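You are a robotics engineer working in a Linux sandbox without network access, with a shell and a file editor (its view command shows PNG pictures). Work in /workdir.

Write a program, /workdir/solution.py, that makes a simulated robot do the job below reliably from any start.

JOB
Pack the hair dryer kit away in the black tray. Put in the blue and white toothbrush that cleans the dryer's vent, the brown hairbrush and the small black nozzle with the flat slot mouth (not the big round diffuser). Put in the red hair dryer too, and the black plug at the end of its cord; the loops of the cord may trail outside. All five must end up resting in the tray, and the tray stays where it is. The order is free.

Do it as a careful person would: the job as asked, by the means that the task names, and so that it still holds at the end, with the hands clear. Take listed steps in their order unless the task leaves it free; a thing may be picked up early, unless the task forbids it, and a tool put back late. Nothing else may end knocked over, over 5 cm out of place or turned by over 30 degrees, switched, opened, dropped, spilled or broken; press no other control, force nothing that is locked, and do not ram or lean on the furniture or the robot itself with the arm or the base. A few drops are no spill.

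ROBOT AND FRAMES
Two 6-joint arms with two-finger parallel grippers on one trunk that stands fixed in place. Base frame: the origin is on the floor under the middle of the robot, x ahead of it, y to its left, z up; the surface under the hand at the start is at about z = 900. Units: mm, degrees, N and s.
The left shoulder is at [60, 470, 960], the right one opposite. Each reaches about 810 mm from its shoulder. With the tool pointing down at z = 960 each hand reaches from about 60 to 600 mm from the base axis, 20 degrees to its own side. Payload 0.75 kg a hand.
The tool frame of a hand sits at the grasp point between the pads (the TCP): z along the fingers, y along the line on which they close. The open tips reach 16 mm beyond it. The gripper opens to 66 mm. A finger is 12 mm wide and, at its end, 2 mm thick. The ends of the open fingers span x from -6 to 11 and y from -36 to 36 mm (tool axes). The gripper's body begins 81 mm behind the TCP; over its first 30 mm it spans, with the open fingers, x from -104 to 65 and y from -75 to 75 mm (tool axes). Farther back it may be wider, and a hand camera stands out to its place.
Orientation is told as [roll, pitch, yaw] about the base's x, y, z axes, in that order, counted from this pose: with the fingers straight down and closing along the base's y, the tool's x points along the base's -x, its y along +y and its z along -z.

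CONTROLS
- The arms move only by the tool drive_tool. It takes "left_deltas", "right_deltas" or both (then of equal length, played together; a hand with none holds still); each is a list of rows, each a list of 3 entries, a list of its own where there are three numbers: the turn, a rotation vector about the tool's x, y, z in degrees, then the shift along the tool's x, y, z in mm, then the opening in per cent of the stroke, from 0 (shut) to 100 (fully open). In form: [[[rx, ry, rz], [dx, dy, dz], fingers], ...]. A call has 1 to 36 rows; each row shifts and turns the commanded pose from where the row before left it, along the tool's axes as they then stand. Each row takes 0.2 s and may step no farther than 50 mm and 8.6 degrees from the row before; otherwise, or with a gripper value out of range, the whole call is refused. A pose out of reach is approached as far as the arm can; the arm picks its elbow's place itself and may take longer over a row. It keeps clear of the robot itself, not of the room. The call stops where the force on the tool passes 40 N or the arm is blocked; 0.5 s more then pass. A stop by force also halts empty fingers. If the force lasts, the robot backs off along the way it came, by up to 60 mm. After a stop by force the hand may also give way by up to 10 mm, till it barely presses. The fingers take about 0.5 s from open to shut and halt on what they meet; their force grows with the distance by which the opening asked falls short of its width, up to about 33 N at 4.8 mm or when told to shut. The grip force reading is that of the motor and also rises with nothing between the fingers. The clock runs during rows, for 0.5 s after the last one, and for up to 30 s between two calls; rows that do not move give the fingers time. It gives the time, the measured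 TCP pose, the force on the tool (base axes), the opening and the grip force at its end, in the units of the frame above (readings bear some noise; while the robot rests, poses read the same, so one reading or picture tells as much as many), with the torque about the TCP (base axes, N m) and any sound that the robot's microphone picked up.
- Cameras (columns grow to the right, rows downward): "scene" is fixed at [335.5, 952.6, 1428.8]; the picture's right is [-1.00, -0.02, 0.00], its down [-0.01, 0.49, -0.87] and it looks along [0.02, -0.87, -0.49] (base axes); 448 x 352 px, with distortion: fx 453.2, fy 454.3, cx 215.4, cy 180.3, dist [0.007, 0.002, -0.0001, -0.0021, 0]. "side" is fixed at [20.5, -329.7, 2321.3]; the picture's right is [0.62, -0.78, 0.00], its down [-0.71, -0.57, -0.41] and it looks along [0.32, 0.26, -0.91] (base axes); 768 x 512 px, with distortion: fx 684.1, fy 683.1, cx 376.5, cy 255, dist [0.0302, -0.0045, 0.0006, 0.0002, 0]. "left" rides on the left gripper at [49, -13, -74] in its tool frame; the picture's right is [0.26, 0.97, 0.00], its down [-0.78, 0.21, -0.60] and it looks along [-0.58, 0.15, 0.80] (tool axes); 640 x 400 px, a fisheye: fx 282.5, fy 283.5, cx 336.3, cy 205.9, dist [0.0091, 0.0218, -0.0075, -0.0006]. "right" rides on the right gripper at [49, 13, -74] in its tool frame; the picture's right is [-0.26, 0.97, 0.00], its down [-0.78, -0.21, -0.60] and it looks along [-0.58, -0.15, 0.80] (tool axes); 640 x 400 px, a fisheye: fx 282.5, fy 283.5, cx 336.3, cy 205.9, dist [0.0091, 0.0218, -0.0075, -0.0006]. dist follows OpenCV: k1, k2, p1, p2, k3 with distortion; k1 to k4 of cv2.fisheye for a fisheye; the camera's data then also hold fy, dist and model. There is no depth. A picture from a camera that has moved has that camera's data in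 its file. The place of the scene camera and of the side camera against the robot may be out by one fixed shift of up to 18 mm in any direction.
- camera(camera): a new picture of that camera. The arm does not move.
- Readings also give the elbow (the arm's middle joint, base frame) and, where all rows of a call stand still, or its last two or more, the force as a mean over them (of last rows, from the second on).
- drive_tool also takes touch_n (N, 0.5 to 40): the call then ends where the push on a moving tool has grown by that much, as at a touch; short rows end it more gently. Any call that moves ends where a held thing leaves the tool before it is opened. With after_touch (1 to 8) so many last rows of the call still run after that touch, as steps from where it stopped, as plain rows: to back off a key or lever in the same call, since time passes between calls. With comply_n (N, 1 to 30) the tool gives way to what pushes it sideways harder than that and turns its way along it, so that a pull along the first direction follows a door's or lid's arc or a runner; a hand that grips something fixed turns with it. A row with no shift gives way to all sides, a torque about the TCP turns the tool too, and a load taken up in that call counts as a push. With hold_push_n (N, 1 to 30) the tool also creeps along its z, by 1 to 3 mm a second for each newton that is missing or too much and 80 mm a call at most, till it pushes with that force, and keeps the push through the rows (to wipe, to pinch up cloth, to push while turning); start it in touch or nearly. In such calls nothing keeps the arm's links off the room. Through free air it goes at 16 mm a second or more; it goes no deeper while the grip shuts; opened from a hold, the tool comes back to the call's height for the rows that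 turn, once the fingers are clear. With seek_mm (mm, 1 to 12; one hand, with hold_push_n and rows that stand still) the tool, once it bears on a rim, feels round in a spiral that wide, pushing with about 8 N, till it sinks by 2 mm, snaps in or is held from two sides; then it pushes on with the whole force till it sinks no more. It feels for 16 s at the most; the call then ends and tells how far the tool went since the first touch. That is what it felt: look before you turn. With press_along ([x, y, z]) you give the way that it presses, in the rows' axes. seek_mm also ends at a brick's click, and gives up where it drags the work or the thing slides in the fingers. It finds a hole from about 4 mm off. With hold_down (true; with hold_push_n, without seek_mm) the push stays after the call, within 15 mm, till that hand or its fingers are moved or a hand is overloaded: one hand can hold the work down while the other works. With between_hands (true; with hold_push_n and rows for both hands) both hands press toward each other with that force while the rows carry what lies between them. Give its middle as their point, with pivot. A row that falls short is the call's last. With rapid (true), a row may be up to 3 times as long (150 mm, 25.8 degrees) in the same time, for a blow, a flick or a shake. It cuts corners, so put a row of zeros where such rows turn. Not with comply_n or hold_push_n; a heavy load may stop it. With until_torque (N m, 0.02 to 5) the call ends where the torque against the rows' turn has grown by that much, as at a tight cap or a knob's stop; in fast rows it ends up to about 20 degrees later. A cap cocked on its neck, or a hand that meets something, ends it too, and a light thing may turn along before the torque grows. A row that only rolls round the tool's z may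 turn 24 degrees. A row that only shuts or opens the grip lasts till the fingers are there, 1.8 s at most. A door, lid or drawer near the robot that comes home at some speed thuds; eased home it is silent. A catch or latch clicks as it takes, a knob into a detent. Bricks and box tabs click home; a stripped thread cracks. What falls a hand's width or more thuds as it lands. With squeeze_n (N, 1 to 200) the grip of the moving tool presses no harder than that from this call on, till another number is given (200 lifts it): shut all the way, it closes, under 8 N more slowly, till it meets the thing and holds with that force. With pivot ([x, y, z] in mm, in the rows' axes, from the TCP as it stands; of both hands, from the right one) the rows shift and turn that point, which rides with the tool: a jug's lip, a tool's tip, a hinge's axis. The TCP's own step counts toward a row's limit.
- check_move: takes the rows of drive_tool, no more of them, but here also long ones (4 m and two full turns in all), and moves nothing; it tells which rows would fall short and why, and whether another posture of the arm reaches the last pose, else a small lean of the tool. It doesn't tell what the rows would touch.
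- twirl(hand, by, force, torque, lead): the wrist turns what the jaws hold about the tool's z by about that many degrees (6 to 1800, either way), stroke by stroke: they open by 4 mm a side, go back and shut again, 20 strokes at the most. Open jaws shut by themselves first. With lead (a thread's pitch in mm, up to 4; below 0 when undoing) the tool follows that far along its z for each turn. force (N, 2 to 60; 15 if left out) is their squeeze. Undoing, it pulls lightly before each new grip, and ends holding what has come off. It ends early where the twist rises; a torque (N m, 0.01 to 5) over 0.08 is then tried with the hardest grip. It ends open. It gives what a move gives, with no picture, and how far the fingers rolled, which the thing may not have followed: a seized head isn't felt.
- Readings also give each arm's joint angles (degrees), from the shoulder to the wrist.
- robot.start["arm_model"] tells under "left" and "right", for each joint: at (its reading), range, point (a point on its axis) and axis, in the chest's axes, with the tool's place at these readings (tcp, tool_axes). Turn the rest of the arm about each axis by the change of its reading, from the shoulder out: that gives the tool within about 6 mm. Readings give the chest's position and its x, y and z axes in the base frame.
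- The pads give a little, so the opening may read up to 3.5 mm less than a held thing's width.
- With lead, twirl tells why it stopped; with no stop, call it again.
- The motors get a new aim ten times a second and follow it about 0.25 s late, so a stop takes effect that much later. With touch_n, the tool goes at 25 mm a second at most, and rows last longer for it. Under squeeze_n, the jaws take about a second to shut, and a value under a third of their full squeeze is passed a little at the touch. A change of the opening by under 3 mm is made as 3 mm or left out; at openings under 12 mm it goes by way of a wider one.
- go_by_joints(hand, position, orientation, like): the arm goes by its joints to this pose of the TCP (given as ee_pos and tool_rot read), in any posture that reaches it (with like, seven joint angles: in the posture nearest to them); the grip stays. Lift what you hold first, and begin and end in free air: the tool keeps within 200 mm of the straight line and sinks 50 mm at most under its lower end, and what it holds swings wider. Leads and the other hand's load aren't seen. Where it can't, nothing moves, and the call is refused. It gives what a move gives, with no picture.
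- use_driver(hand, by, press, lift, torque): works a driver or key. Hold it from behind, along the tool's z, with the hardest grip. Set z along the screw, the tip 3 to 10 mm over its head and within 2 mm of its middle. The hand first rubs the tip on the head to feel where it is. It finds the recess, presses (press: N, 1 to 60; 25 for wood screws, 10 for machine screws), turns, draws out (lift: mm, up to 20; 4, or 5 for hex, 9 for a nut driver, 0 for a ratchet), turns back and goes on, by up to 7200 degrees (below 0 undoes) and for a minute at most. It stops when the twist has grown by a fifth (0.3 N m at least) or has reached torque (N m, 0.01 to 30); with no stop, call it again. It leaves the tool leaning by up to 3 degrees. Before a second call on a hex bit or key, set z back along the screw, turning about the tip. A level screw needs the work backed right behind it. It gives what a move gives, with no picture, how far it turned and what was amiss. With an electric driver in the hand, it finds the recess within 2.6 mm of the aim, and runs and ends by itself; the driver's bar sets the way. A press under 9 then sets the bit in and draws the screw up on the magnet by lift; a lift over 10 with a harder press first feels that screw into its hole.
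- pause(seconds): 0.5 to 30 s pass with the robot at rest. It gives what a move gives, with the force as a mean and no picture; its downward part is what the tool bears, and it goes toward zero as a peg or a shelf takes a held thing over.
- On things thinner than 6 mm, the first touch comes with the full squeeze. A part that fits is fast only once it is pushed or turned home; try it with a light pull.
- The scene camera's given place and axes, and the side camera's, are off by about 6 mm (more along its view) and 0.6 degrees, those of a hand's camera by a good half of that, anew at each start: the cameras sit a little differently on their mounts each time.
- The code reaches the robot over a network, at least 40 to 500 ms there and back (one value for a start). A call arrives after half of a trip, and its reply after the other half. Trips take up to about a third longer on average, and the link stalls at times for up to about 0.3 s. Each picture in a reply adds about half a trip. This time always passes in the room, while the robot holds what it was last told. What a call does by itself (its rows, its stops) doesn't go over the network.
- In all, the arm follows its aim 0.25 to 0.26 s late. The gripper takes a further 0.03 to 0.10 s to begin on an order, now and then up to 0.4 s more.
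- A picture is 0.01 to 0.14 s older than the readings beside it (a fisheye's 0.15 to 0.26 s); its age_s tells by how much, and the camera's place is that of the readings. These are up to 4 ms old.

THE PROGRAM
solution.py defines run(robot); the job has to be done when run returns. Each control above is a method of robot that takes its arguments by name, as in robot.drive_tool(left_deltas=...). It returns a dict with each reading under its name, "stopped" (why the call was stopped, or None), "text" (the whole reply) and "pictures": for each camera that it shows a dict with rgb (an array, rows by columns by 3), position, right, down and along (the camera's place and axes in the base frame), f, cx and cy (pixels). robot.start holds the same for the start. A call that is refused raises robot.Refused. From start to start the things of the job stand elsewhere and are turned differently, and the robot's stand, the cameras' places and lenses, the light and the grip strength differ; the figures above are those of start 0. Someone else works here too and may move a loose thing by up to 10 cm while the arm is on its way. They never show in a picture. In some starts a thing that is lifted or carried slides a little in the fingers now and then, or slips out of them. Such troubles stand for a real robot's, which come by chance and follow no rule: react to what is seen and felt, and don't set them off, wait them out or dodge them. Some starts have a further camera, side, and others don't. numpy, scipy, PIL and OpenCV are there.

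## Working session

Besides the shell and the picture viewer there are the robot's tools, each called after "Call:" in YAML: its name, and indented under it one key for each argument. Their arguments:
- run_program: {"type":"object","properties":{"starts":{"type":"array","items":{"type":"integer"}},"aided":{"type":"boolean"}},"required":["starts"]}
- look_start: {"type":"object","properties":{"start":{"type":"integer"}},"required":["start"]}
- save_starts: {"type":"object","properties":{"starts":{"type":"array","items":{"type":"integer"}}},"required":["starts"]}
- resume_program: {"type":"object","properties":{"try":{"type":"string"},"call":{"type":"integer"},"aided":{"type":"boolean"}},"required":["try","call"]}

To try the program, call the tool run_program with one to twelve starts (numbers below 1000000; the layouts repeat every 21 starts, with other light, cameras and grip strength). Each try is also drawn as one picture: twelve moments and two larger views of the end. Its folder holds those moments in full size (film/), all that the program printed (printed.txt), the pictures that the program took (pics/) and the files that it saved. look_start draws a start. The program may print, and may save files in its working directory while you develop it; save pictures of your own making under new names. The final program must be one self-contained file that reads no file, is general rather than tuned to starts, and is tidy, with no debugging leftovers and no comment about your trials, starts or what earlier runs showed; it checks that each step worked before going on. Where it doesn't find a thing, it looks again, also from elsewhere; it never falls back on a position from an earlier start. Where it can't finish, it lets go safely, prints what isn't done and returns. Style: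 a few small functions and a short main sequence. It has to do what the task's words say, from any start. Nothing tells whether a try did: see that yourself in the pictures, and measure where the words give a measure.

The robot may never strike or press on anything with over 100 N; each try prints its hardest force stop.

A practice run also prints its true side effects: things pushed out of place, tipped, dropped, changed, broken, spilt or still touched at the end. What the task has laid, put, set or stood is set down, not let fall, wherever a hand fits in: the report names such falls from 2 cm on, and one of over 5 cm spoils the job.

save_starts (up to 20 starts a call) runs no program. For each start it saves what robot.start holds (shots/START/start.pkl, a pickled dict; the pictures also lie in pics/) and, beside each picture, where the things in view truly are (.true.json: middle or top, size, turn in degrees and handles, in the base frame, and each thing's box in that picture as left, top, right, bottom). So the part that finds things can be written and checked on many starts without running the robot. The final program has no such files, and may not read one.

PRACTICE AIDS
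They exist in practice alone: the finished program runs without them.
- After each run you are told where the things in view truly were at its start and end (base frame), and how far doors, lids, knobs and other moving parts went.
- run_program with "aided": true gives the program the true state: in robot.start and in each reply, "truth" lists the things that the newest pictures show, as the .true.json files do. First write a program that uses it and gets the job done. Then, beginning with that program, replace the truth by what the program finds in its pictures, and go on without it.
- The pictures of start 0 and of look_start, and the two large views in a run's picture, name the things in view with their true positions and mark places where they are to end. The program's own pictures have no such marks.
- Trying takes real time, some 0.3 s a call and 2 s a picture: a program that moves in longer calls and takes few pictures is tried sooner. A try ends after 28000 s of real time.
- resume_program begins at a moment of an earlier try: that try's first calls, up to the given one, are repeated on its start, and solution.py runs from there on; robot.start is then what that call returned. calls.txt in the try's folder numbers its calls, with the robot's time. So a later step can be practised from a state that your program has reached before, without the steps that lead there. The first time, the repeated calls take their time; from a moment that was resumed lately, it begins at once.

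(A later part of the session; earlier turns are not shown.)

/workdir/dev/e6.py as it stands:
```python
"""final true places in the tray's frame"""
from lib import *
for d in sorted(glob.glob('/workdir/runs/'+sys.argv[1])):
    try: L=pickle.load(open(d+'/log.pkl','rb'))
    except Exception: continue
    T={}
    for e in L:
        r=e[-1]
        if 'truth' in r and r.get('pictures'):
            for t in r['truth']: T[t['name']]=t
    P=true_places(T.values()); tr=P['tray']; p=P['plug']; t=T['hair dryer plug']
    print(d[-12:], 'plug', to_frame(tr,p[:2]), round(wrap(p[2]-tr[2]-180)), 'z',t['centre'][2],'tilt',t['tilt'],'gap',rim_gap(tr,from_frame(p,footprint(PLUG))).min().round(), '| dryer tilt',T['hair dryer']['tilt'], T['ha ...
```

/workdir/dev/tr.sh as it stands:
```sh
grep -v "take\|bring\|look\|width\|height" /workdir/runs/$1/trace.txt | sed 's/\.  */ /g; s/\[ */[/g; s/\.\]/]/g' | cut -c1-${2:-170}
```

Call:
run_program:
  starts: [235,236,240,241,243,244,246,248,256,257,262,265]
  aided: true

```text
start 235: the program ran to its end; ended at 1151 s after 566 calls; force stops 4, the hardest at 40 N; side effects: none; picture: runs/025_start235/film.png
truly, at the start (base frame, mm): toothbrush middle [575.0, 280.0, 908.0], turned 27.0 degrees; accessory tray middle [567.0, 79.0, 910.0], turned -89.0 degrees; hairbrush middle [501.0, 498.0, 920.0], turned -106.0 degrees; concentrator nozzle middle [419.0, 275.0, 928.0], turned 0.0 degrees; hair dryer plug middle [426.0, -90.0, 909.0], turned 92.0 degrees; hair dryer middle [650.0, -386.0, 921.0], turned 130.0 degrees; comb middle [450.0, 1000.0, 902.0], turned -90.0 degrees; hair dryer cord middle [490.0, -266.0, 905.0]; outlet switch middle [696.0, 645.0, 1017.0], turned to -12.0 degrees (shut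 -12.0, open 12.0)
truly, at the end (base frame, mm): toothbrush middle [515.0, 153.0, 912.0], turned -8.0 degrees; accessory tray middle [567.0, 78.0, 910.0], turned -89.0 degrees; hairbrush middle [630.0, 160.0, 924.0], turned -10.0 degrees; concentrator nozzle middle [449.0, 95.0, 932.0], turned 31.0 degrees; hair dryer plug middle [437.0, -3.0, 912.0], turned 88.0 degrees; hair dryer middle [574.0, 32.0, 930.0], turned -112.0 degrees; hair dryer cord middle [473.0, -202.0, 909.0]; outlet switch middle [696.0, 645.0, 1017.0], turned to -12.0 degrees (shut -12.0, open 12.0)
truly, parts that move: outlet switch turns from -12 (shut) to 12 (open) degrees: -12 at the start, -12 to -12 on the way, -12 at the end; hair dryer switch slides from 0 (shut) to 22 (open) mm: 0 at the start, 0 to 0 on the way, 0 at the end; right grey cupboard door turns from 0 (shut) to 108 (open) degrees: 0 at the start, 0 to 0 on the way, 0 at the end; fan wheel turns from 0 (shut) to 360 (open) degrees: -0.6 at the start, -0.7 to 9.1 on the way, 9.1 at the end
Trying again: the left arm was stopped in row 4 (left hand): the force on the tool passed its limit at 40 N (the readings are from after the stop); the commanded pose is now the measured one.
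Trying again: the left arm was stopped in row 3 (left hand): the force on the tool passed its limit at 40 N (the readings are from after the stop); the commanded pose is now the measured one.
Trying again: the left arm was stopped in row 3 (left hand): the force on the tool passed its limit at 40 N (the readings are from after the stop); the commanded pose is now the measured one.
Trying again: the toothbrush is not in the fingers.
Done: all five things lie in the tray.

start 236: the program ran to its end; ended at 935 s after 475 calls; force stops 0; side effects: none; picture: runs/025_start236/film.png
truly, at the start (base frame, mm): toothbrush middle [598.0, 285.0, 908.0], turned 19.0 degrees; accessory tray middle [520.0, 80.0, 910.0], turned -90.0 degrees; hairbrush middle [450.0, 491.0, 920.0], turned 152.0 degrees; concentrator nozzle middle [393.0, 263.0, 928.0], turned -174.0 degrees; hair dryer plug middle [426.0, -90.0, 909.0], turned 92.0 degrees; hair dryer middle [650.0, -386.0, 921.0], turned 130.0 degrees; hair dryer cord middle [491.0, -266.0, 905.0]
truly, at the end (base frame, mm): toothbrush middle [374.0, 88.0, 912.0], turned -98.0 degrees; accessory tray middle [519.0, 76.0, 910.0], turned -89.0 degrees; hairbrush middle [555.0, 157.0, 924.0], turned -8.0 degrees; concentrator nozzle middle [431.0, 57.0, 932.0], turned -180.0 degrees; hair dryer plug middle [394.0, -14.0, 912.0], turned 94.0 degrees; hair dryer middle [534.0, 34.0, 930.0], turned -110.0 degrees; hair dryer cord middle [453.0, -208.0, 910.0]; outlet switch middle [696.0, 645.0, 1017.0], turned to -12.0 degrees (shut -12.0, open 12.0)
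truly, parts that move: outlet switch turns from -12 (shut) to 12 (open) degrees: -12 at the start, -12 to -12 on the way, -12 at the end; hair dryer switch slides from 0 (shut) to 22 (open) mm: 0 at the start, 0 to 0 on the way, 0 at the end; fan wheel turns from 0 (shut) to 360 (open) degrees: -0.8 at the start, -0.8 to 2.6 on the way, 2.6 at the end
Done: all five things lie in the tray.

start 240: the program ran to its end; ended at 726 s after 401 calls; force stops 0; side effects: none; picture: runs/025_start240/film.png
truly, at the start (base frame, mm): toothbrush middle [657.0, 277.0, 908.0], turned -172.0 degrees; accessory tray middle [520.0, 80.0, 910.0], turned -90.0 degrees; hairbrush middle [579.0, 412.0, 920.0], turned 5.0 degrees; concentrator nozzle middle [404.0, 272.0, 928.0], turned 103.0 degrees; hair dryer plug middle [426.0, -90.0, 909.0], turned 92.0 degrees; hair dryer middle [650.0, -386.0, 921.0], turned 130.0 degrees; hair dryer cord middle [490.0, -266.0, 905.0]; comb middle [450.0, 1000.0, 902.0], turned -90.0 degrees; outlet switch middle [696.0, 645.0, 1017.0], turned to -12.0 degrees (shut -12.0, open 12.0)
truly, at the end (base frame, mm): toothbrush middle [571.0, 182.0, 912.0], turned -179.0 degrees; accessory tray middle [520.0, 80.0, 910.0], turned -90.0 degrees; hairbrush middle [387.0, 86.0, 924.0], turned 80.0 degrees; concentrator nozzle middle [453.0, 50.0, 932.0], turned -61.0 degrees; hair dryer plug middle [432.0, -4.0, 914.0], turned 82.0 degrees; hair dryer middle [569.0, 47.0, 930.0], turned -104.0 degrees; hair dryer cord middle [479.0, -207.0, 909.0]; outlet switch middle [696.0, 645.0, 1017.0], turned to -12.0 degrees (shut -12.0, open 12.0)
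truly, parts that move: outlet switch turns from -12 (shut) to 12 (open) degrees: -12 at the start, -12 to -12 on the way, -12 at the end; hair dryer switch slides from 0 (shut) to 22 (open) mm: 0 at the start, 0 to 0 on the way, 0 at the end; fan wheel turns from 0 (shut) to 360 (open) degrees: -2.2 at the start, -2.4 to -0.5 on the way, -0.9 at the end
Done: all five things lie in the tray.

start 241: the program ran to its end; ended at 855 s after 441 calls; force stops 0; side effects: none; picture: runs/025_start241/film.png
truly, at the start (base frame, mm): toothbrush middle [632.0, 270.0, 908.0], turned 163.0 degrees; accessory tray middle [520.0, 80.0, 910.0], turned -90.0 degrees; hairbrush middle [381.0, 433.0, 920.0], turned 46.0 degrees; concentrator nozzle middle [484.0, 272.0, 928.0], turned 120.0 degrees; hair dryer plug middle [426.0, -90.0, 909.0], turned 92.0 degrees; hair dryer middle [650.0, -386.0, 921.0], turned 130.0 degrees; comb middle [450.0, 1000.0, 902.0], turned -90.0 degrees; hair dryer cord middle [491.0, -266.0, 905.0]; outlet switch middle [696.0, 645.0, 1017.0], turned to -12.0 degrees (shut -12.0, open 12.0)
truly, at the end (base frame, mm): toothbrush middle [386.0, 84.0, 912.0], turned -109.0 degrees; accessory tray middle [518.0, 78.0, 910.0], turned -90.0 degrees; hairbrush middle [560.0, 161.0, 924.0], turned -8.0 degrees; concentrator nozzle middle [430.0, 44.0, 932.0], turned -59.0 degrees; hair dryer plug middle [401.0, -11.0, 912.0], turned 93.0 degrees; hair dryer middle [537.0, 37.0, 930.0], turned -109.0 degrees; hair dryer cord middle [456.0, -207.0, 909.0]; outlet switch middle [696.0, 645.0, 1017.0], turned to -12.0 degrees (shut -12.0, open 12.0)
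truly, parts that move: outlet switch turns from -12 (shut) to 12 (open) degrees: -12 at the start, -12 to -12 on the way, -12 at the end; hair dryer switch slides from 0 (shut) to 22 (open) mm: 0 at the start, 0 to 0 on the way, 0 at the end; right grey cupboard door turns from 0 (shut) to 108 (open) degrees: 0 at the start, 0 to 0 on the way, 0 at the end; fan wheel turns from 0 (shut) to 360 (open) degrees: -1.3 at the start, -1.3 to 1.5 on the way, 1.3 at the end
Trying again: the toothbrush is not where it was.
Done: all five things lie in the tray.

start 243: the program ran to its end; ended at 747 s after 489 calls; force stops 0; side effects: none; picture: runs/025_start243/film.png
truly, at the start (base frame, mm): toothbrush middle [588.0, 359.0, 908.0], turned 11.0 degrees; accessory tray middle [520.0, 130.0, 910.0], turned -90.0 degrees; hairbrush middle [518.0, 559.0, 920.0], turned -53.0 degrees; concentrator nozzle middle [369.0, 315.0, 928.0], turned 178.0 degrees; hair dryer plug middle [426.0, -40.0, 909.0], turned 92.0 degrees; hair dryer middle [650.0, -336.0, 921.0], turned 130.0 degrees; hair dryer cord middle [491.0, -216.0, 905.0]
truly, at the end (base frame, mm): toothbrush middle [415.0, 153.0, 912.0], turned -60.0 degrees; accessory tray middle [519.0, 130.0, 910.0], turned -90.0 degrees; hairbrush middle [569.0, 201.0, 924.0], turned -10.0 degrees; concentrator nozzle middle [380.0, 121.0, 932.0], turned 60.0 degrees; hair dryer plug middle [382.0, 63.0, 913.0], turned 93.0 degrees; hair dryer middle [528.0, 77.0, 930.0], turned -114.0 degrees
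truly, parts that move: outlet switch turns from -12 (shut) to 12 (open) degrees: -12 at the start, -12 to -12 on the way, -12 at the end; hair dryer switch slides from 0 (shut) to 22 (open) mm: 0 at the start, 0 to 0 on the way, 0 at the end; fan wheel turns from 0 (shut) to 360 (open) degrees: -2.7 at the start, -2.7 to -1.2 on the way, -1.7 at the end
Done: all five things lie in the tray.

start 244: the program ran to its end; ended at 775 s after 433 calls; force stops 0; side effects: none; picture: runs/025_start244/film.png
truly, at the start (base frame, mm): toothbrush middle [543.0, 272.0, 908.0], turned 162.0 degrees; accessory tray middle [520.0, 80.0, 910.0], turned -90.0 degrees; hairbrush middle [569.0, 448.0, 920.0], turned -51.0 degrees; concentrator nozzle middle [406.0, 372.0, 928.0], turned -71.0 degrees; hair dryer plug middle [426.0, -90.0, 909.0], turned 92.0 degrees; hair dryer middle [650.0, -386.0, 921.0], turned 130.0 degrees; hair dryer cord middle [491.0, -266.0, 905.0]; comb middle [450.0, 1000.0, 902.0], turned -90.0 degrees
truly, at the end (base frame, mm): toothbrush middle [431.0, 89.0, 912.0], turned -70.0 degrees; accessory tray middle [518.0, 79.0, 910.0], turned -90.0 degrees; hairbrush middle [555.0, 159.0, 924.0], turned 1.0 degrees; concentrator nozzle middle [391.0, 67.0, 932.0], turned -30.0 degrees; hair dryer plug middle [393.0, -11.0, 912.0], turned 94.0 degrees; hair dryer middle [553.0, 24.0, 931.0], turned -115.0 degrees; hair dryer cord middle [453.0, -206.0, 910.0]; outlet switch middle [696.0, 645.0, 1017.0], turned to -12.0 degrees (shut -12.0, open 12.0)
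truly, parts that move: hair dryer switch slides from 0 (shut) to 22 (open) mm: 0 at the start, 0 to 0 on the way, 0 at the end; outlet switch turns from -12 (shut) to 12 (open) degrees: -12 at the start, -12 to -12 on the way, -12 at the end; fan wheel turns from 0 (shut) to 360 (open) degrees: -0.9 at the start, -0.9 to 0 on the way, 0 at the end
Done: all five things lie in the tray.

start 246: the program ran to its end; ended at 1052 s after 641 calls; force stops 0; side effects: none; picture: runs/025_start246/film.png
truly, at the start (base frame, mm): toothbrush middle [648.0, 315.0, 908.0], turned 14.0 degrees; accessory tray middle [520.0, 130.0, 910.0], turned -90.0 degrees; hairbrush middle [517.0, 502.0, 920.0], turned 29.0 degrees; concentrator nozzle middle [344.0, 317.0, 928.0], turned -138.0 degrees; hair dryer plug middle [426.0, -40.0, 909.0], turned 92.0 degrees; hair dryer middle [650.0, -336.0, 921.0], turned 130.0 degrees; hair dryer cord middle [491.0, -216.0, 905.0]
truly, at the end (base frame, mm): toothbrush middle [380.0, 133.0, 919.0], turned -112.0 degrees; accessory tray middle [518.0, 129.0, 910.0], turned -90.0 degrees; hairbrush middle [567.0, 199.0, 924.0], turned -11.0 degrees; concentrator nozzle middle [413.0, 107.0, 932.0], turned -150.0 degrees; hair dryer plug middle [382.0, 52.0, 913.0], turned 98.0 degrees; hair dryer middle [522.0, 77.0, 930.0], turned -114.0 degrees; outlet switch middle [696.0, 695.0, 1017.0], turned to -12.0 degrees (shut -12.0, open 12.0)
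truly, parts that move: outlet switch turns from -12 (shut) to 12 (open) degrees: -12 at the start, -12 to -12 on the way, -12 at the end; hair dryer switch slides from 0 (shut) to 22 (open) mm: 0 at the start, 0 to 0 on the way, 0 at the end; fan wheel turns from 0 (shut) to 360 (open) degrees: -1.2 at the start, -1.2 to -0.3 on the way, -0.8 at the end
Trying again: the toothbrush is not where it was.
Done: all five things lie in the tray.

start 248: the program ran to its end; ended at 763 s after 399 calls; force stops 0; side effects: none; picture: runs/025_start248/film.png
truly, at the start (base frame, mm): toothbrush middle [618.0, 285.0, 908.0], turned -155.0 degrees; accessory tray middle [520.0, 80.0, 910.0], turned -90.0 degrees; hairbrush middle [548.0, 437.0, 920.0], turned -5.0 degrees; concentrator nozzle middle [410.0, 303.0, 928.0], turned -7.0 degrees; hair dryer plug middle [426.0, -90.0, 909.0], turned 92.0 degrees; hair dryer middle [650.0, -386.0, 921.0], turned 130.0 degrees; comb middle [450.0, 1000.0, 902.0], turned -90.0 degrees; hair dryer cord middle [490.0, -266.0, 905.0]; outlet switch middle [696.0, 645.0, 1017.0], turned to -12.0 degrees (shut -12.0, open 12.0)
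truly, at the end (base frame, mm): toothbrush middle [579.0, 180.0, 912.0], turned -179.0 degrees; accessory tray middle [520.0, 76.0, 910.0], turned -90.0 degrees; hairbrush middle [402.0, 92.0, 924.0], turned 70.0 degrees; concentrator nozzle middle [463.0, 47.0, 932.0], turned -28.0 degrees; hair dryer plug middle [420.0, -3.0, 914.0], turned 86.0 degrees; hair dryer middle [563.0, 54.0, 930.0], turned -98.0 degrees; outlet switch middle [696.0, 645.0, 1017.0], turned to -12.0 degrees (shut -12.0, open 12.0); hair dryer cord middle [485.0, -203.0, 909.0]
truly, parts that move: outlet switch turns from -12 (shut) to 12 (open) degrees: -12 at the start, -12 to -12 on the way, -12 at the end; fan wheel turns from 0 (shut) to 360 (open) degrees: 0 at the start, -1.1 to 0.1 on the way, -0.5 at the end; hair dryer switch slides from 0 (shut) to 22 (open) mm: 0 at the start, 0 to 0 on the way, 0 at the end
Done: all five things lie in the tray.

start 256: the program ran to its end; ended at 890 s after 409 calls; force stops 0; side effects: none; picture: runs/025_start256/film.png
truly, at the start (base frame, mm): toothbrush middle [575.0, 280.0, 908.0], turned 27.0 degrees; accessory tray middle [567.0, 79.0, 910.0], turned -89.0 degrees; hairbrush middle [501.0, 498.0, 920.0], turned -106.0 degrees; concentrator nozzle middle [419.0, 275.0, 928.0], turned 0.0 degrees; hair dryer plug middle [426.0, -90.0, 909.0], turned 92.0 degrees; hair dryer middle [650.0, -386.0, 921.0], turned 130.0 degrees; hair dryer cord middle [491.0, -266.0, 905.0]
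truly, at the end (base frame, mm): toothbrush middle [501.0, 155.0, 912.0], turned -9.0 degrees; accessory tray middle [567.0, 79.0, 910.0], turned -89.0 degrees; hairbrush middle [628.0, 163.0, 924.0], turned -10.0 degrees; concentrator nozzle middle [445.0, 95.0, 932.0], turned 31.0 degrees; hair dryer plug middle [439.0, 2.0, 912.0], turned 84.0 degrees; hair dryer middle [571.0, 30.0, 930.0], turned -112.0 degrees; hair dryer cord middle [470.0, -203.0, 909.0]; outlet switch middle [696.0, 645.0, 1017.0], turned to -12.0 degrees (shut -12.0, open 12.0)
truly, parts that move: hair dryer switch slides from 0 (shut) to 22 (open) mm: 0 at the start, 0 to 0 on the way, 0 at the end; outlet switch turns from -12 (shut) to 12 (open) degrees: -12 at the start, -12 to -12 on the way, -12 at the end; fan wheel turns from 0 (shut) to 360 (open) degrees: -0.1 at the start, -1.2 to 0.2 on the way, -1.2 at the end
Done: all five things lie in the tray.

start 257: the program ran to its end; ended at 795 s after 450 calls; force stops 0; side effects: none; picture: runs/025_start257/film.png
truly, at the start (base frame, mm): toothbrush middle [598.0, 285.0, 908.0], turned 19.0 degrees; accessory tray middle [520.0, 80.0, 910.0], turned -90.0 degrees; hairbrush middle [450.0, 491.0, 920.0], turned 152.0 degrees; concentrator nozzle middle [393.0, 263.0, 928.0], turned -174.0 degrees; hair dryer plug middle [426.0, -90.0, 909.0], turned 92.0 degrees; hair dryer middle [650.0, -386.0, 921.0], turned 130.0 degrees; hair dryer cord middle [491.0, -266.0, 905.0]
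truly, at the end (base frame, mm): toothbrush middle [380.0, 105.0, 912.0], turned 100.0 degrees; accessory tray middle [520.0, 80.0, 910.0], turned -90.0 degrees; hairbrush middle [583.0, 163.0, 924.0], turned -9.0 degrees; concentrator nozzle middle [425.0, 140.0, 932.0], turned -179.0 degrees; hair dryer plug middle [404.0, -16.0, 913.0], turned 98.0 degrees; hair dryer middle [538.0, 38.0, 930.0], turned -111.0 degrees; hair dryer cord middle [459.0, -201.0, 910.0]; outlet switch middle [696.0, 645.0, 1017.0], turned to -12.0 degrees (shut -12.0, open 12.0)
truly, parts that move: outlet switch turns from -12 (shut) to 12 (open) degrees: -12 at the start, -12 to -12 on the way, -12 at the end; hair dryer switch slides from 0 (shut) to 22 (open) mm: 0 at the start, 0 to 0 on the way, 0 at the end; right grey cupboard door turns from 0 (shut) to 108 (open) degrees: 0 at the start, 0 to 0 on the way, 0 at the end; fan wheel turns from 0 (shut) to 360 (open) degrees: -2 at the start, -2 to -0.1 on the way, -1 at the end
Done: all five things lie in the tray.

start 262: the program ran to its end; ended at 765 s after 430 calls; force stops 0; side effects: none; picture: runs/025_start262/film.png
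truly, at the start (base frame, mm): toothbrush middle [632.0, 270.0, 908.0], turned 163.0 degrees; accessory tray middle [520.0, 80.0, 910.0], turned -90.0 degrees; hairbrush middle [381.0, 433.0, 920.0], turned 46.0 degrees; concentrator nozzle middle [484.0, 272.0, 928.0], turned 120.0 degrees; hair dryer plug middle [426.0, -90.0, 909.0], turned 92.0 degrees; hair dryer middle [650.0, -386.0, 921.0], turned 130.0 degrees; hair dryer cord middle [491.0, -266.0, 905.0]
truly, at the end (base frame, mm): toothbrush middle [389.0, 84.0, 912.0], turned -110.0 degrees; accessory tray middle [520.0, 80.0, 910.0], turned -90.0 degrees; hairbrush middle [579.0, 162.0, 924.0], turned -8.0 degrees; concentrator nozzle middle [446.0, 60.0, 932.0], turned 1.0 degrees; hair dryer plug middle [405.0, -6.0, 912.0], turned 94.0 degrees; hair dryer middle [537.0, 42.0, 930.0], turned -111.0 degrees; hair dryer cord middle [456.0, -199.0, 910.0]; outlet switch middle [696.0, 645.0, 1017.0], turned to -12.0 degrees (shut -12.0, open 12.0)
truly, parts that move: hair dryer switch slides from 0 (shut) to 22 (open) mm: 0 at the start, 0 to 0 on the way, 0 at the end; outlet switch turns from -12 (shut) to 12 (open) degrees: -12 at the start, -12 to -12 on the way, -12 at the end; fan wheel turns from 0 (shut) to 360 (open) degrees: 0 at the start, -1.9 to 0.7 on the way, -0.5 at the end; right grey cupboard door turns from 0 (shut) to 108 (open) degrees: 0 at the start, 0 to 0 on the way, 0 at the end
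Done: all five things lie in the tray.

start 265: the program ran to its end; ended at 801 s after 430 calls; force stops 0; side effects: none; picture: runs/025_start265/film.png
truly, at the start (base frame, mm): toothbrush middle [543.0, 272.0, 908.0], turned 162.0 degrees; accessory tray middle [520.0, 80.0, 910.0], turned -90.0 degrees; hairbrush middle [569.0, 448.0, 920.0], turned -51.0 degrees; concentrator nozzle middle [406.0, 372.0, 928.0], turned -71.0 degrees; hair dryer plug middle [426.0, -90.0, 909.0], turned 92.0 degrees; hair dryer middle [650.0, -386.0, 921.0], turned 130.0 degrees; hair dryer cord middle [491.0, -266.0, 905.0]; hair dryer switch middle [670.0, -351.0, 942.0], slid to 0.0 (shut 0.0, open 22.0); comb middle [450.0, 1000.0, 902.0], turned -90.0 degrees
truly, at the end (base frame, mm): toothbrush middle [432.0, 91.0, 912.0], turned -70.0 degrees; accessory tray middle [520.0, 80.0, 910.0], turned -90.0 degrees; hairbrush middle [575.0, 163.0, 924.0], turned -8.0 degrees; concentrator nozzle middle [389.0, 61.0, 932.0], turned 149.0 degrees; hair dryer plug middle [403.0, -19.0, 913.0], turned 102.0 degrees; hair dryer middle [548.0, 42.0, 930.0], turned -111.0 degrees; hair dryer cord middle [461.0, -198.0, 909.0]; outlet switch middle [696.0, 645.0, 1017.0], turned to -12.0 degrees (shut -12.0, open 12.0)
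truly, parts that move: hair dryer switch slides from 0 (shut) to 22 (open) mm: 0 at the start, 0 to 0 on the way, 0 at the end; outlet switch turns from -12 (shut) to 12 (open) degrees: -12 at the start, -12 to -12 on the way, -12 at the end; right grey cupboard door turns from 0 (shut) to 108 (open) degrees: 0 at the start, 0 to 0 on the way, 0 at the end; fan wheel turns from 0 (shut) to 360 (open) degrees: -1 at the start, -1.1 to 1.6 on the way, 1.2 at the end
Done: all five things lie in the tray.
```

```bash
cd /workdir/dev; export OMP_NUM_THREADS=1; python e6.py '025*'; bash tr.sh 025_start235 150 | grep -v swing; echo; bash tr.sh 025_start246 150 | grep -v swing
```

```text
025_start235 plug [-131.4  -78.7] -3 z 912.0 tilt 93 gap 7.0 | dryer tilt 98 930.0 gaps [20, -3, 28, 28] tilts [3, 0, 0]
025_start236 plug [-126.6  -87.8] 3 z 912.0 tilt 93 gap 12.0 | dryer tilt 98 930.0 gaps [20, 15, 10, 53] tilts [3, 11, 0]
025_start240 plug [-88. -84.] -8 z 914.0 tilt 87 gap 27.0 | dryer tilt 98 930.0 gaps [21, 4, 14, 65] tilts [3, 0, 0]
025_start241 plug [-117.  -89.] 3 z 912.0 tilt 93 gap 18.0 | dryer tilt 98 930.0 gaps [20, 14, 8, 62] tilts [3, 0, 0]
025_start243 plug [-137.  -67.] 3 z 913.0 tilt 93 gap 2.0 | dryer tilt 98 930.0 gaps [13, 10, 19, 12] tilts [3, 0, 0]
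025_start244 plug [-125.  -90.] 4 z 912.0 tilt 94 gap 14.0 | dryer tilt 98 931.0 gaps [13, 12, 26, 18] tilts [3, 0, 0]
025_start246 plug [-136.  -77.] 8 z 913.0 tilt 92 gap 2.0 | dryer tilt 98 930.0 gaps [14, 12, -1, 40] tilts [3, 12, 0]
025_start248 plug [-100.  -79.] -4 z 914.0 tilt 88 gap 30.0 | dryer tilt 98 930.0 gaps [26, -1, 12, 72] tilts [3, 11, 0]
025_start256 plug [-129.3  -74.8] -7 z 912.0 tilt 93 gap 9.0 | dryer tilt 98 930.0 gaps [17, -1, 18, 24] tilts [3, 0, 0]
025_start257 plug [-116.  -96.] 8 z 913.0 tilt 93 gap 10.0 | dryer tilt 98 930.0 gaps [20, -2, 7, 41] tilts [3, 0, 0]
025_start262 plug [-115.  -86.] 4 z 912.0 tilt 93 gap 21.0 | dryer tilt 98 930.0 gaps [25, 1, 7, 68] tilts [3, 0, 0]
025_start265 plug [-117.  -99.] 12 z 913.0 tilt 93 gap 6.0 | dryer tilt 98 930.0 gaps [25, 5, 25, 15] tilts [3, 0, 0]
survey [567.3  77 0.6] 2299 TRUE [567 79 1] [-0.8 -0.3  0.9  2 -0.1 -4.2 -0.2 -0.3  0 ] [43.4 -10.9 -74.7] [-0.9  0.3 -0.3  1.2  1.5 -0.1 -0.1 -0.1  0
   note hair dryer [676 -366 -62] TRUE [670 -361 -59] | 0.75 [676 -366 -62] 0.54 [684 -376 -64] 0.40 [689 -496 120]
   note hairbrush [506 524 -106] TRUE [509 527 -106] | 0.70 [506 524 -106] 0.70 [506 524 -106] 0.33 [453 345 74]
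   note toothbrush [554 268 28] TRUE [555 270 27] | 0.84 [554 268 28] 0.84 [554 268 28] 0.60 [534 258 -150]
   note nozzle [418 274 0] TRUE [419 275 0] | 0.82 [418 274 0] 0.82 [418 274 0] 0.65 [420 274 10]
   note plug [428 -91 -178] TRUE [426 -90 -178] | 0.94 [428 -91 -178] 0.94 [428 -91 -178] 0.62 [370 -93 2]
PLAN plug right 25.7 grasp [0 18.8 180 30 4 ] goal [447.9  15.8 190.6] [-120 -60 190.6]
   note plug [426 -92 -178] TRUE [426 -90 -178] | 0.77 [426 -92 -178] 0.77 [426 -92 -178] 0.27 [454 -96 0]
   note plug [426 -92 -178] TRUE [426 -90 -178] | 0.80 [426 -92 -178] 0.79 [426 -92 -178] 0.60 [368 -95 4]
   tray [567.8  76.2   0.4] 854 TRUE [567 79 1]
   note plug [440 8 170] TRUE [439 12 176] | 0.48 [440 8 170] 0.43 [441 14 -178] 0.20 [389 -8 -86]
PLAN hair dryer right 30.5 grasp [0 31.8  0 40 20 ] goal [518.4  -4.2  60.4] [-50 -80 60.4]
   note hair dryer [676 -372 -62] TRUE [670 -361 -59] | 0.65 [676 -372 -62] 0.64 [676 -372 -62] 0.35 [656 -427 6]
   note hair dryer [674 -368 -62] TRUE [670 -361 -59] | 0.49 [674 -368 -62] 0.48 [674 -368 -62] 0.22 [770 -469 -108]
   tray [568 76.2   0.2] 742 TRUE [567 79 1]
   note hair dryer [520 0 56] TRUE [520 -3 61] | 0.50 [520 0 56] 0.50 [519 -2 57] 0.30 [620 77 -120]
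   note plug [440 -15 -176] TRUE [438 -15 179] | 0.34 [440 -15 -176] 0.23 [514 -13 -132] 0.23 [528 -70 42]
PLAN hair dryer left 31.9 grasp [0 32.8   0 -10 -28 ] goal [538.1  46.1  65.2] [-30 -30 65.2]
   note hair dryer [520 -5 60] TRUE [520 -3 61] | 0.47 [520 -5 60] 0.47 [520 -5 60] 0.28 [587 93 -118]
   note hair dryer [519 -5 60] TRUE [520 -3 61] | 0.45 [519 -5 60] 0.45 [519 -5 60] 0.26 [606 9 122]
TROUBLE the left arm was stopped in row 4 (left hand): the force on the tool passed its limit at 40 N (the readings are from after the stop); the comm
   tray [567 77.3   0.7] 908 TRUE [567 79 1]
   note hair dryer [516 0 54] TRUE [518 3 56] | 0.47 [516 0 54] 0.47 [516 0 54] 0.24 [596 92 -118]
   note plug [438 -6 178] TRUE [437 -5 177] | 0.46 [438 -6 178] 0.30 [437 -18 -180] 0.27 [513 -27 40]
PLAN hair dryer left 32.5 grasp [0 34.1 180 15 28 ] goal [537.4  46.9  65.7] [-30 -30 65.7]
   note hair dryer [520 -6 58] TRUE [518 3 56] | 0.41 [520 -6 58] 0.40 [519 -5 56] 0.36 [604 95 -94]
   note hair dryer [520 -5 58] TRUE [518 3 56] | 0.35 [520 -5 58] 0.35 [519 -3 58] 0.18 [577 -100 -94]
TROUBLE the left arm was stopped in row 3 (left hand): the force on the tool passed its limit at 40 N (the readings are from after the stop); the comm
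   tray [567.6  76.7   0.8] 796 TRUE [567 78 1]
   note hair dryer [528 1 54] TRUE [528 7 54] | 0.38 [528 1 54] 0.37 [528 3 53] 0.29 [611 97 -98]
   note plug [437 -9 170] TRUE [436 -5 175] | 0.36 [437 -9 170] 0.35 [437 -10 168] 0.23 [460 -82 98]
PLAN hair dryer left 42.4 grasp [0 33 0 -15 -28] goal [538 46.3  65.8] [-30 -30 65.8]
   note hair dryer [526 5 54] TRUE [528 7 54] | 0.46 [526 5 54] 0.46 [526 6 54] 0.22 [616 92 -126]
   note hair dryer [528 6 54] TRUE [528 7 54] | 0.42 [528 6 54] 0.40 [534 4 60] 0.16 [614 96 -124]
TROUBLE the left arm was stopped in row 3 (left hand): the force on the tool passed its limit at 40 N (the readings are from after the stop); the comm
   tray [566.9  77.2   0.8] 874 TRUE [567 78 1]
   note hair dryer [535 2 46] TRUE [538 5 49] | 0.41 [535 2 46] 0.40 [525 10 36] 0.16 [616 101 -110]
   note plug [440 -7 172] TRUE [438 -4 174] | 0.37 [440 -7 172] 0.37 [440 -7 172] 0.24 [533 -8 -136]
PLAN hair dryer right 44.0 grasp [0 31.8   0 40 -20 ] goal [537.5  36.8  60.8] [-30 -40 60.8]
   note hair dryer [542 6 44] TRUE [538 5 49] | 0.58 [540 9 42] 0.58 [542 6 44] 0.25 [620 -62 98]
   note hair dryer [532 -3 48] TRUE [538 5 49] | 0.52 [532 -3 48] 0.50 [542 7 44] 0.45 [583 89 -10]
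   tray [568 76 0.3] 777 TRUE [567 78 1]
   note hair dryer [544 44 54] TRUE [543 41 58] | 0.51 [544 44 54] 0.51 [544 44 54] 0.27 [640 111 -120]
   note plug [439 -6 174] TRUE [437 -3 178] | 0.44 [439 -6 174] 0.42 [439 -5 176] 0.22 [392 -25 -76]
PLAN hairbrush left 35.3 grasp [-15 20.8   0 20 0 ] goal [587.4 166.1 350.3] [20 90 350.3]
   note hairbrush [510 534 -106] TRUE [509 527 -106] | 0.72 [510 534 -106] 0.70 [510 532 -106] 0.26 [518 558 74]
   note hairbrush [510 536 -106] TRUE [509 527 -106] | 0.70 [510 536 -106] 0.70 [510 536 -106] 0.27 [516 560 78]
   tray [567.3  76.7   0.7] 925 TRUE [567 78 1]
   note hair dryer [544 35 60] TRUE [543 41 58] | 0.43 [544 35 60] 0.43 [543 36 60] 0.23 [638 118 -126]
   note hairbrush [592 165 -10] TRUE [600 165 -10] | 0.79 [592 165 -10] 0.78 [592 165 -10] 0.30 [483 201 -10]
   note plug [439 -6 174] TRUE [437 -3 178] | 0.43 [439 -6 174] 0.43 [439 -6 174] 0.25 [544 22 34]
PLAN toothbrush left 10.9 grasp [0 14 0 0 0] goal [476.3 155.6 350.7] [-90 80 350.7]
   note toothbrush [552 268 26] TRUE [555 270 27] | 0.96 [552 268 26] 0.96 [552 268 26] 0.69 [538 260 -154]
   note toothbrush [550 268 26] TRUE [555 270 27] | 1.02 [550 268 26] 1.02 [550 268 26] 0.72 [538 262 -154]
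TROUBLE the toothbrush is not in the fingers.
   tray [567.6  76.8   0.9] 797 TRUE [567 78 1]
   note hair dryer [544 35 60] TRUE [543 41 58] | 0.56 [544 35 60] 0.56 [544 35 60] 0.23 [635 126 -120]
   note hairbrush [592 166 -10] TRUE [600 165 -10] | 0.70 [592 166 -10] 0.69 [592 166 -10] 0.32 [568 169 170]
   note toothbrush [634 270 24] TRUE [638 271 24] | 0.57 [634 270 24] 0.48 [648 273 -160] 0.42 [516 217 26]
   note plug [439 -7 172] TRUE [437 -3 178] | 0.34 [439 -7 172] 0.34 [439 -7 172] 0.21 [491 -113 112]
PLAN toothbrush left 15.3 grasp [-25 17.1   0 25 0 ] goal [486.4 155.6 350.9] [-80 80 350.9]
   note toothbrush [633 269 24] TRUE [638 271 24] | 0.94 [633 269 24] 0.94 [633 269 24] 0.66 [623 264 -158]
   note toothbrush [632 269 24] TRUE [638 271 24] | 1.04 [632 269 24] 1.04 [632 269 24] 0.71 [621 264 -158]
   tray [567.2  76.8   0.7] 913 TRUE [567 78 1]
   note hair dryer [544 34 60] TRUE [543 41 58] | 0.56 [544 34 60] 0.56 [544 34 60] 0.23 [635 126 -116]
   note hairbrush [592 166 -10] TRUE [600 165 -10] | 0.75 [592 166 -10] 0.74 [592 166 -10] 0.37 [570 169 170]
   note toothbrush [489 155 -8] TRUE [493 156 -8] | 1.07 [489 155 -8] 1.05 [488 156 -9] 0.69 [505 153 172]
   note plug [438 -3 178] TRUE [437 -3 178] | 0.42 [438 -3 178] 0.42 [438 -3 178] 0.23 [545 22 32]
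PLAN nozzle left 0.9 grasp [0 20.5  0 0 -4 ] goal [447 95.3  30.7] [-120 20 30.7]
   note nozzle [417 275 2] TRUE [419 275 0] | 0.83 [417 275 2] 0.82 [418 275 2] 0.82 [418 275 2]
   note nozzle [416 275 0] TRUE [419 275 0] | 0.80 [416 275 0] 0.80 [416 275 0] 0.80 [416 275 0]
   tray [566.6  76.4   0.8] 989 TRUE [567 78 1]
   note hair dryer [544 33 60] TRUE [543 41 58] | 0.58 [544 33 60] 0.58 [544 33 60] 0.21 [649 125 -116]
   note hairbrush [592 165 -10] TRUE [600 165 -10] | 0.71 [592 165 -10] 0.70 [592 166 -10] 0.37 [569 169 174]
   note toothbrush [490 154 -8] TRUE [493 156 -8] | 1.05 [490 154 -8] 1.04 [491 154 -8] 0.66 [506 152 172]
   note nozzle [446 94 32] TRUE [449 95 31] | 0.65 [446 94 32] 0.64 [446 94 33] 0.63 [447 94 32]
   note plug [439 -6 174] TRUE [437 -3 178] | 0.42 [439 -6 174] 0.42 [439 -6 174] 0.27 [465 92 -124]
END all five things lie in the tray.

survey [527.1 132.9   0.3] 2547 TRUE [520 130 0] [-0.7  0 0.2  0.4 -0.9  0.3  0.1 -0.3  0.1] [48.8 -10 -73.1] [0.7  0.5 -0.3 -0.8 -2.8  0.7  0 -0.3  0
   note hair dryer [686 -306 -60] TRUE [670 -311 -59] | 0.63 [686 -306 -60] 0.41 [710 -438 128] 0.40 [696 -316 -64]
   note hairbrush [490 486 30] TRUE [491 487 29] | 0.79 [490 486 30] 0.79 [490 486 30] 0.30 [475 477 -140]
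   note toothbrush [628 314 14] TRUE [627 310 14] | 0.90 [628 314 14] 0.90 [628 314 14] 0.63 [620 312 -166]
   note nozzle [348 320 42] TRUE [344 317 -138] | 0.81 [348 320 42] 0.81 [348 320 42] 0.54 [352 318 60]
   note plug [437 -37 -178] TRUE [426 -40 -178] | 0.97 [437 -37 -178] 0.96 [437 -37 -178] 0.96 [437 -37 -178]
PLAN plug right 36.8 grasp [0 20.2 180 40 8 ] goal [407.4  72.3 190.3] [-120 -60 190.3]
   note plug [434 -36 -176] TRUE [426 -40 -178] | 0.88 [434 -36 -176] 0.88 [434 -36 -176] 0.31 [469 -22 -8]
   note plug [435 -36 -178] TRUE [426 -40 -178] | 0.82 [435 -36 -178] 0.82 [435 -36 -178] 0.34 [494 -86 -18]
   tray [526.1 132.5   0.6] 762 TRUE [519 129 0]
   note plug [404 61 178] TRUE [395 61 -179] | 0.51 [404 61 178] 0.45 [404 65 -175] 0.22 [350 22 90]
PLAN hair dryer right 44.0 grasp [0 35 0 40 28] goal [476.9  52 60.6] [-50 -80 60.6]
   note hair dryer [686 -308 -60] TRUE [670 -311 -59] | 0.72 [686 -308 -60] 0.72 [686 -309 -60] 0.35 [668 -364 8]
   note hair dryer [686 -308 -60] TRUE [670 -311 -59] | 0.57 [686 -308 -60] 0.57 [686 -308 -60] 0.17 [664 -268 118]
   tray [526.3 131.5   0.1] 644 TRUE [519 129 0]
   note hair dryer [475 58 56] TRUE [471 49 61] | 0.51 [475 58 56] 0.51 [476 57 57] 0.29 [576 132 -120]
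   note plug [401 51 172] TRUE [393 50 175] | 0.51 [401 51 172] 0.43 [401 54 -180] 0.25 [486 49 68]
PLAN hair dryer left 12.0 grasp [0 27.2   0 -5 -16 ] goal [496.4  91.4  60.1] [-30 -40 60.1]
   note hair dryer [477 51 60] TRUE [471 49 61] | 0.44 [477 51 60] 0.43 [477 50 60] 0.28 [465 160 -70]
   note hair dryer [482 49 64] TRUE [471 49 61] | 0.41 [482 49 64] 0.41 [482 50 64] 0.19 [470 22 -110]
   tray [525.6 132.3   0.5] 963 TRUE [519 129 0]
   note hair dryer [499 87 58] TRUE [492 87 58] | 0.46 [499 87 58] 0.45 [499 87 58] 0.22 [579 183 -116]
   note plug [392 53 -172] TRUE [383 51 -172] | 0.58 [392 53 -172] 0.47 [393 50 -178] 0.26 [497 117 -56]
PLAN hairbrush left 8.8 grasp [-15 22.6   0 20 -4 ] goal [534.8 212.4 350.5] [10 80 350.5]
   note hairbrush [487 487 30] TRUE [491 487 29] | 0.85 [487 487 30] 0.85 [487 487 30] 0.30 [473 481 -164]
   note hairbrush [485 486 30] TRUE [491 487 29] | 0.85 [485 486 30] 0.85 [485 486 30] 0.32 [464 473 -146]
   tray [525.9 132.2   0.4] 936 TRUE [519 129 0]
   note hair dryer [499 85 58] TRUE [492 87 58] | 0.43 [499 85 58] 0.43 [499 85 58] 0.23 [590 169 -126]
   note hairbrush [537 210 -10] TRUE [538 205 -11] | 0.76 [537 210 -10] 0.76 [537 210 -10] 0.30 [510 216 166]
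   note plug [392 53 -172] TRUE [383 51 -172] | 0.52 [392 53 -172] 0.51 [392 53 -172] 0.25 [439 -51 -90]
PLAN toothbrush left 21.8 grasp [20 17.1  0 25 0 ] goal [385.8 141.2  70.4] [-140 10 70.4]
   note toothbrush [629 314 14] TRUE [627 310 14] | 1.02 [629 314 14] 1.02 [629 314 14] 0.73 [614 310 -166]
   note toothbrush [628 314 14] TRUE [627 310 14] | 1.00 [628 314 14] 1.00 [628 314 14] 0.73 [614 310 -166]
   tray [525.8 132 0.4] 817 TRUE [519 129 0]
   note hair dryer [499 86 58] TRUE [492 87 58] | 0.49 [499 86 58] 0.48 [498 86 58] 0.28 [594 167 -126]
   note hairbrush [537 210 -10] TRUE [538 205 -11] | 0.74 [537 210 -10] 0.73 [538 210 -10] 0.35 [512 216 166]
   note toothbrush [407 195 70] TRUE [400 195 70] | 0.86 [407 195 70] 0.70 [412 210 -110] 0.50 [390 150 70]
   note plug [392 53 -172] TRUE [383 51 -172] | 0.53 [392 53 -172] 0.52 [391 52 -172] 0.23 [493 117 -72]
PLAN toothbrush left 16.0 grasp [0 14 180 0 0] goal [385.7 140.9  70.4] [-140 10 70.4]
   note toothbrush [402 188 70] TRUE [400 195 70] | 0.93 [398 177 70] 0.93 [402 188 70] 0.70 [411 211 -110]
   note toothbrush [397 173 70] TRUE [400 195 70] | 0.85 [397 173 70] 0.81 [402 187 70] 0.74 [411 212 -110]
TROUBLE the toothbrush is not where it was.
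PLAN toothbrush left 14.6 grasp [0 15.7 180 10 0 ] goal [405.4 181.1 250.4] [-120 50 250.4]
   note toothbrush [404 192 70] TRUE [400 195 70] | 0.72 [404 192 70] 0.69 [398 175 -110] 0.66 [396 170 70]
   note toothbrush [398 174 70] TRUE [400 195 70] | 0.88 [398 174 70] 0.85 [402 185 70] 0.70 [397 174 -112]
   tray [524.6 132.2   0.4] 773 TRUE [518 129 0]
   note hair dryer [499 85 58] TRUE [491 87 58] | 0.60 [499 85 58] 0.60 [499 86 58] 0.26 [590 177 -120]
   note hairbrush [537 209 -10] TRUE [538 205 -11] | 0.75 [537 209 -10] 0.74 [537 210 -10] 0.37 [508 216 168]
   note toothbrush [395 158 -110] TRUE [388 153 -112] | 0.95 [395 158 -110] 0.84 [400 173 -112] 0.82 [390 143 70]
   note plug 0 TRUE [382 52 -172] | 0.32 [352 91 -132] 0.27 [391 53 -174] 0.21 [489 117 -72]
survey [524.8 133.7   0.6] 2335 TRUE [518 129 0] [-0.8  0.1  0.2  0.4 -0.8  0.5  0 -0.3  0.1] [49 -10.2 -73.7] [0.7  0.5 -0.3 -0.8 -2.8  0.5  0.1 -0.3
   note plug 0 TRUE [382 52 -172] | 0.27 [360 117 86] 0.26 [470 -170 160] 0.26 [470 -170 160]
   note plug [393 55 -174] TRUE [382 52 -172] | 0.37 [359 110 86] 0.33 [393 55 -174] 0.29 [479 69 82]
PLAN nozzle left 4.2 grasp [0 18.9 180 5 0 ] goal [425 112.6  30.6] [-100 -20 30.6]
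   note nozzle [350 322 42] TRUE [344 317 -138] | 0.83 [350 322 42] 0.83 [350 322 42] 0.83 [350 322 42]
   note nozzle [350 324 42] TRUE [344 317 -138] | 0.80 [350 324 42] 0.80 [350 324 42] 0.80 [350 324 42]
   tray [524.5 133.6   0.7] 901 TRUE [518 129 0]
   note hair dryer [497 89 56] TRUE [491 87 58] | 0.40 [496 89 56] 0.40 [497 89 56] 0.23 [587 170 -122]
   note hairbrush [537 211 -10] TRUE [538 205 -11] | 0.75 [537 211 -10] 0.75 [537 211 -10] 0.37 [508 217 168]
   note toothbrush [396 162 -112] TRUE [388 153 -112] | 1.01 [396 162 -112] 1.00 [395 162 -110] 0.68 [401 175 70]
   note nozzle [418 110 -327] TRUE [413 107 -150] | 0.55 [418 110 -327] 0.51 [417 111 -330] 0.45 [472 91 -308]
   note plug 0 TRUE [382 52 -172] | 0.32 [352 93 -130] 0.30 [391 54 -172] 0.26 [460 -90 -84]
survey [524.9 132.2   0.4] 2282 TRUE [518 129 0] [-0.7  0.1  0.2  0.4 -0.8  0.4  0 -0.3  0.1] [48.9 -10.2 -73.5] [0.7  0.4 -0.3 -0.8 -2.7  0.7  0.1 -0
   note plug 0 TRUE [382 52 -172] | 0.28 [446 -123 -120] 0.27 [446 -122 -120] 0.27 [361 119 86]
   note plug [393 53 -174] TRUE [382 52 -172] | 0.41 [393 53 -174] 0.34 [360 111 80] 0.27 [483 82 68]
END all five things lie in the tray.
```

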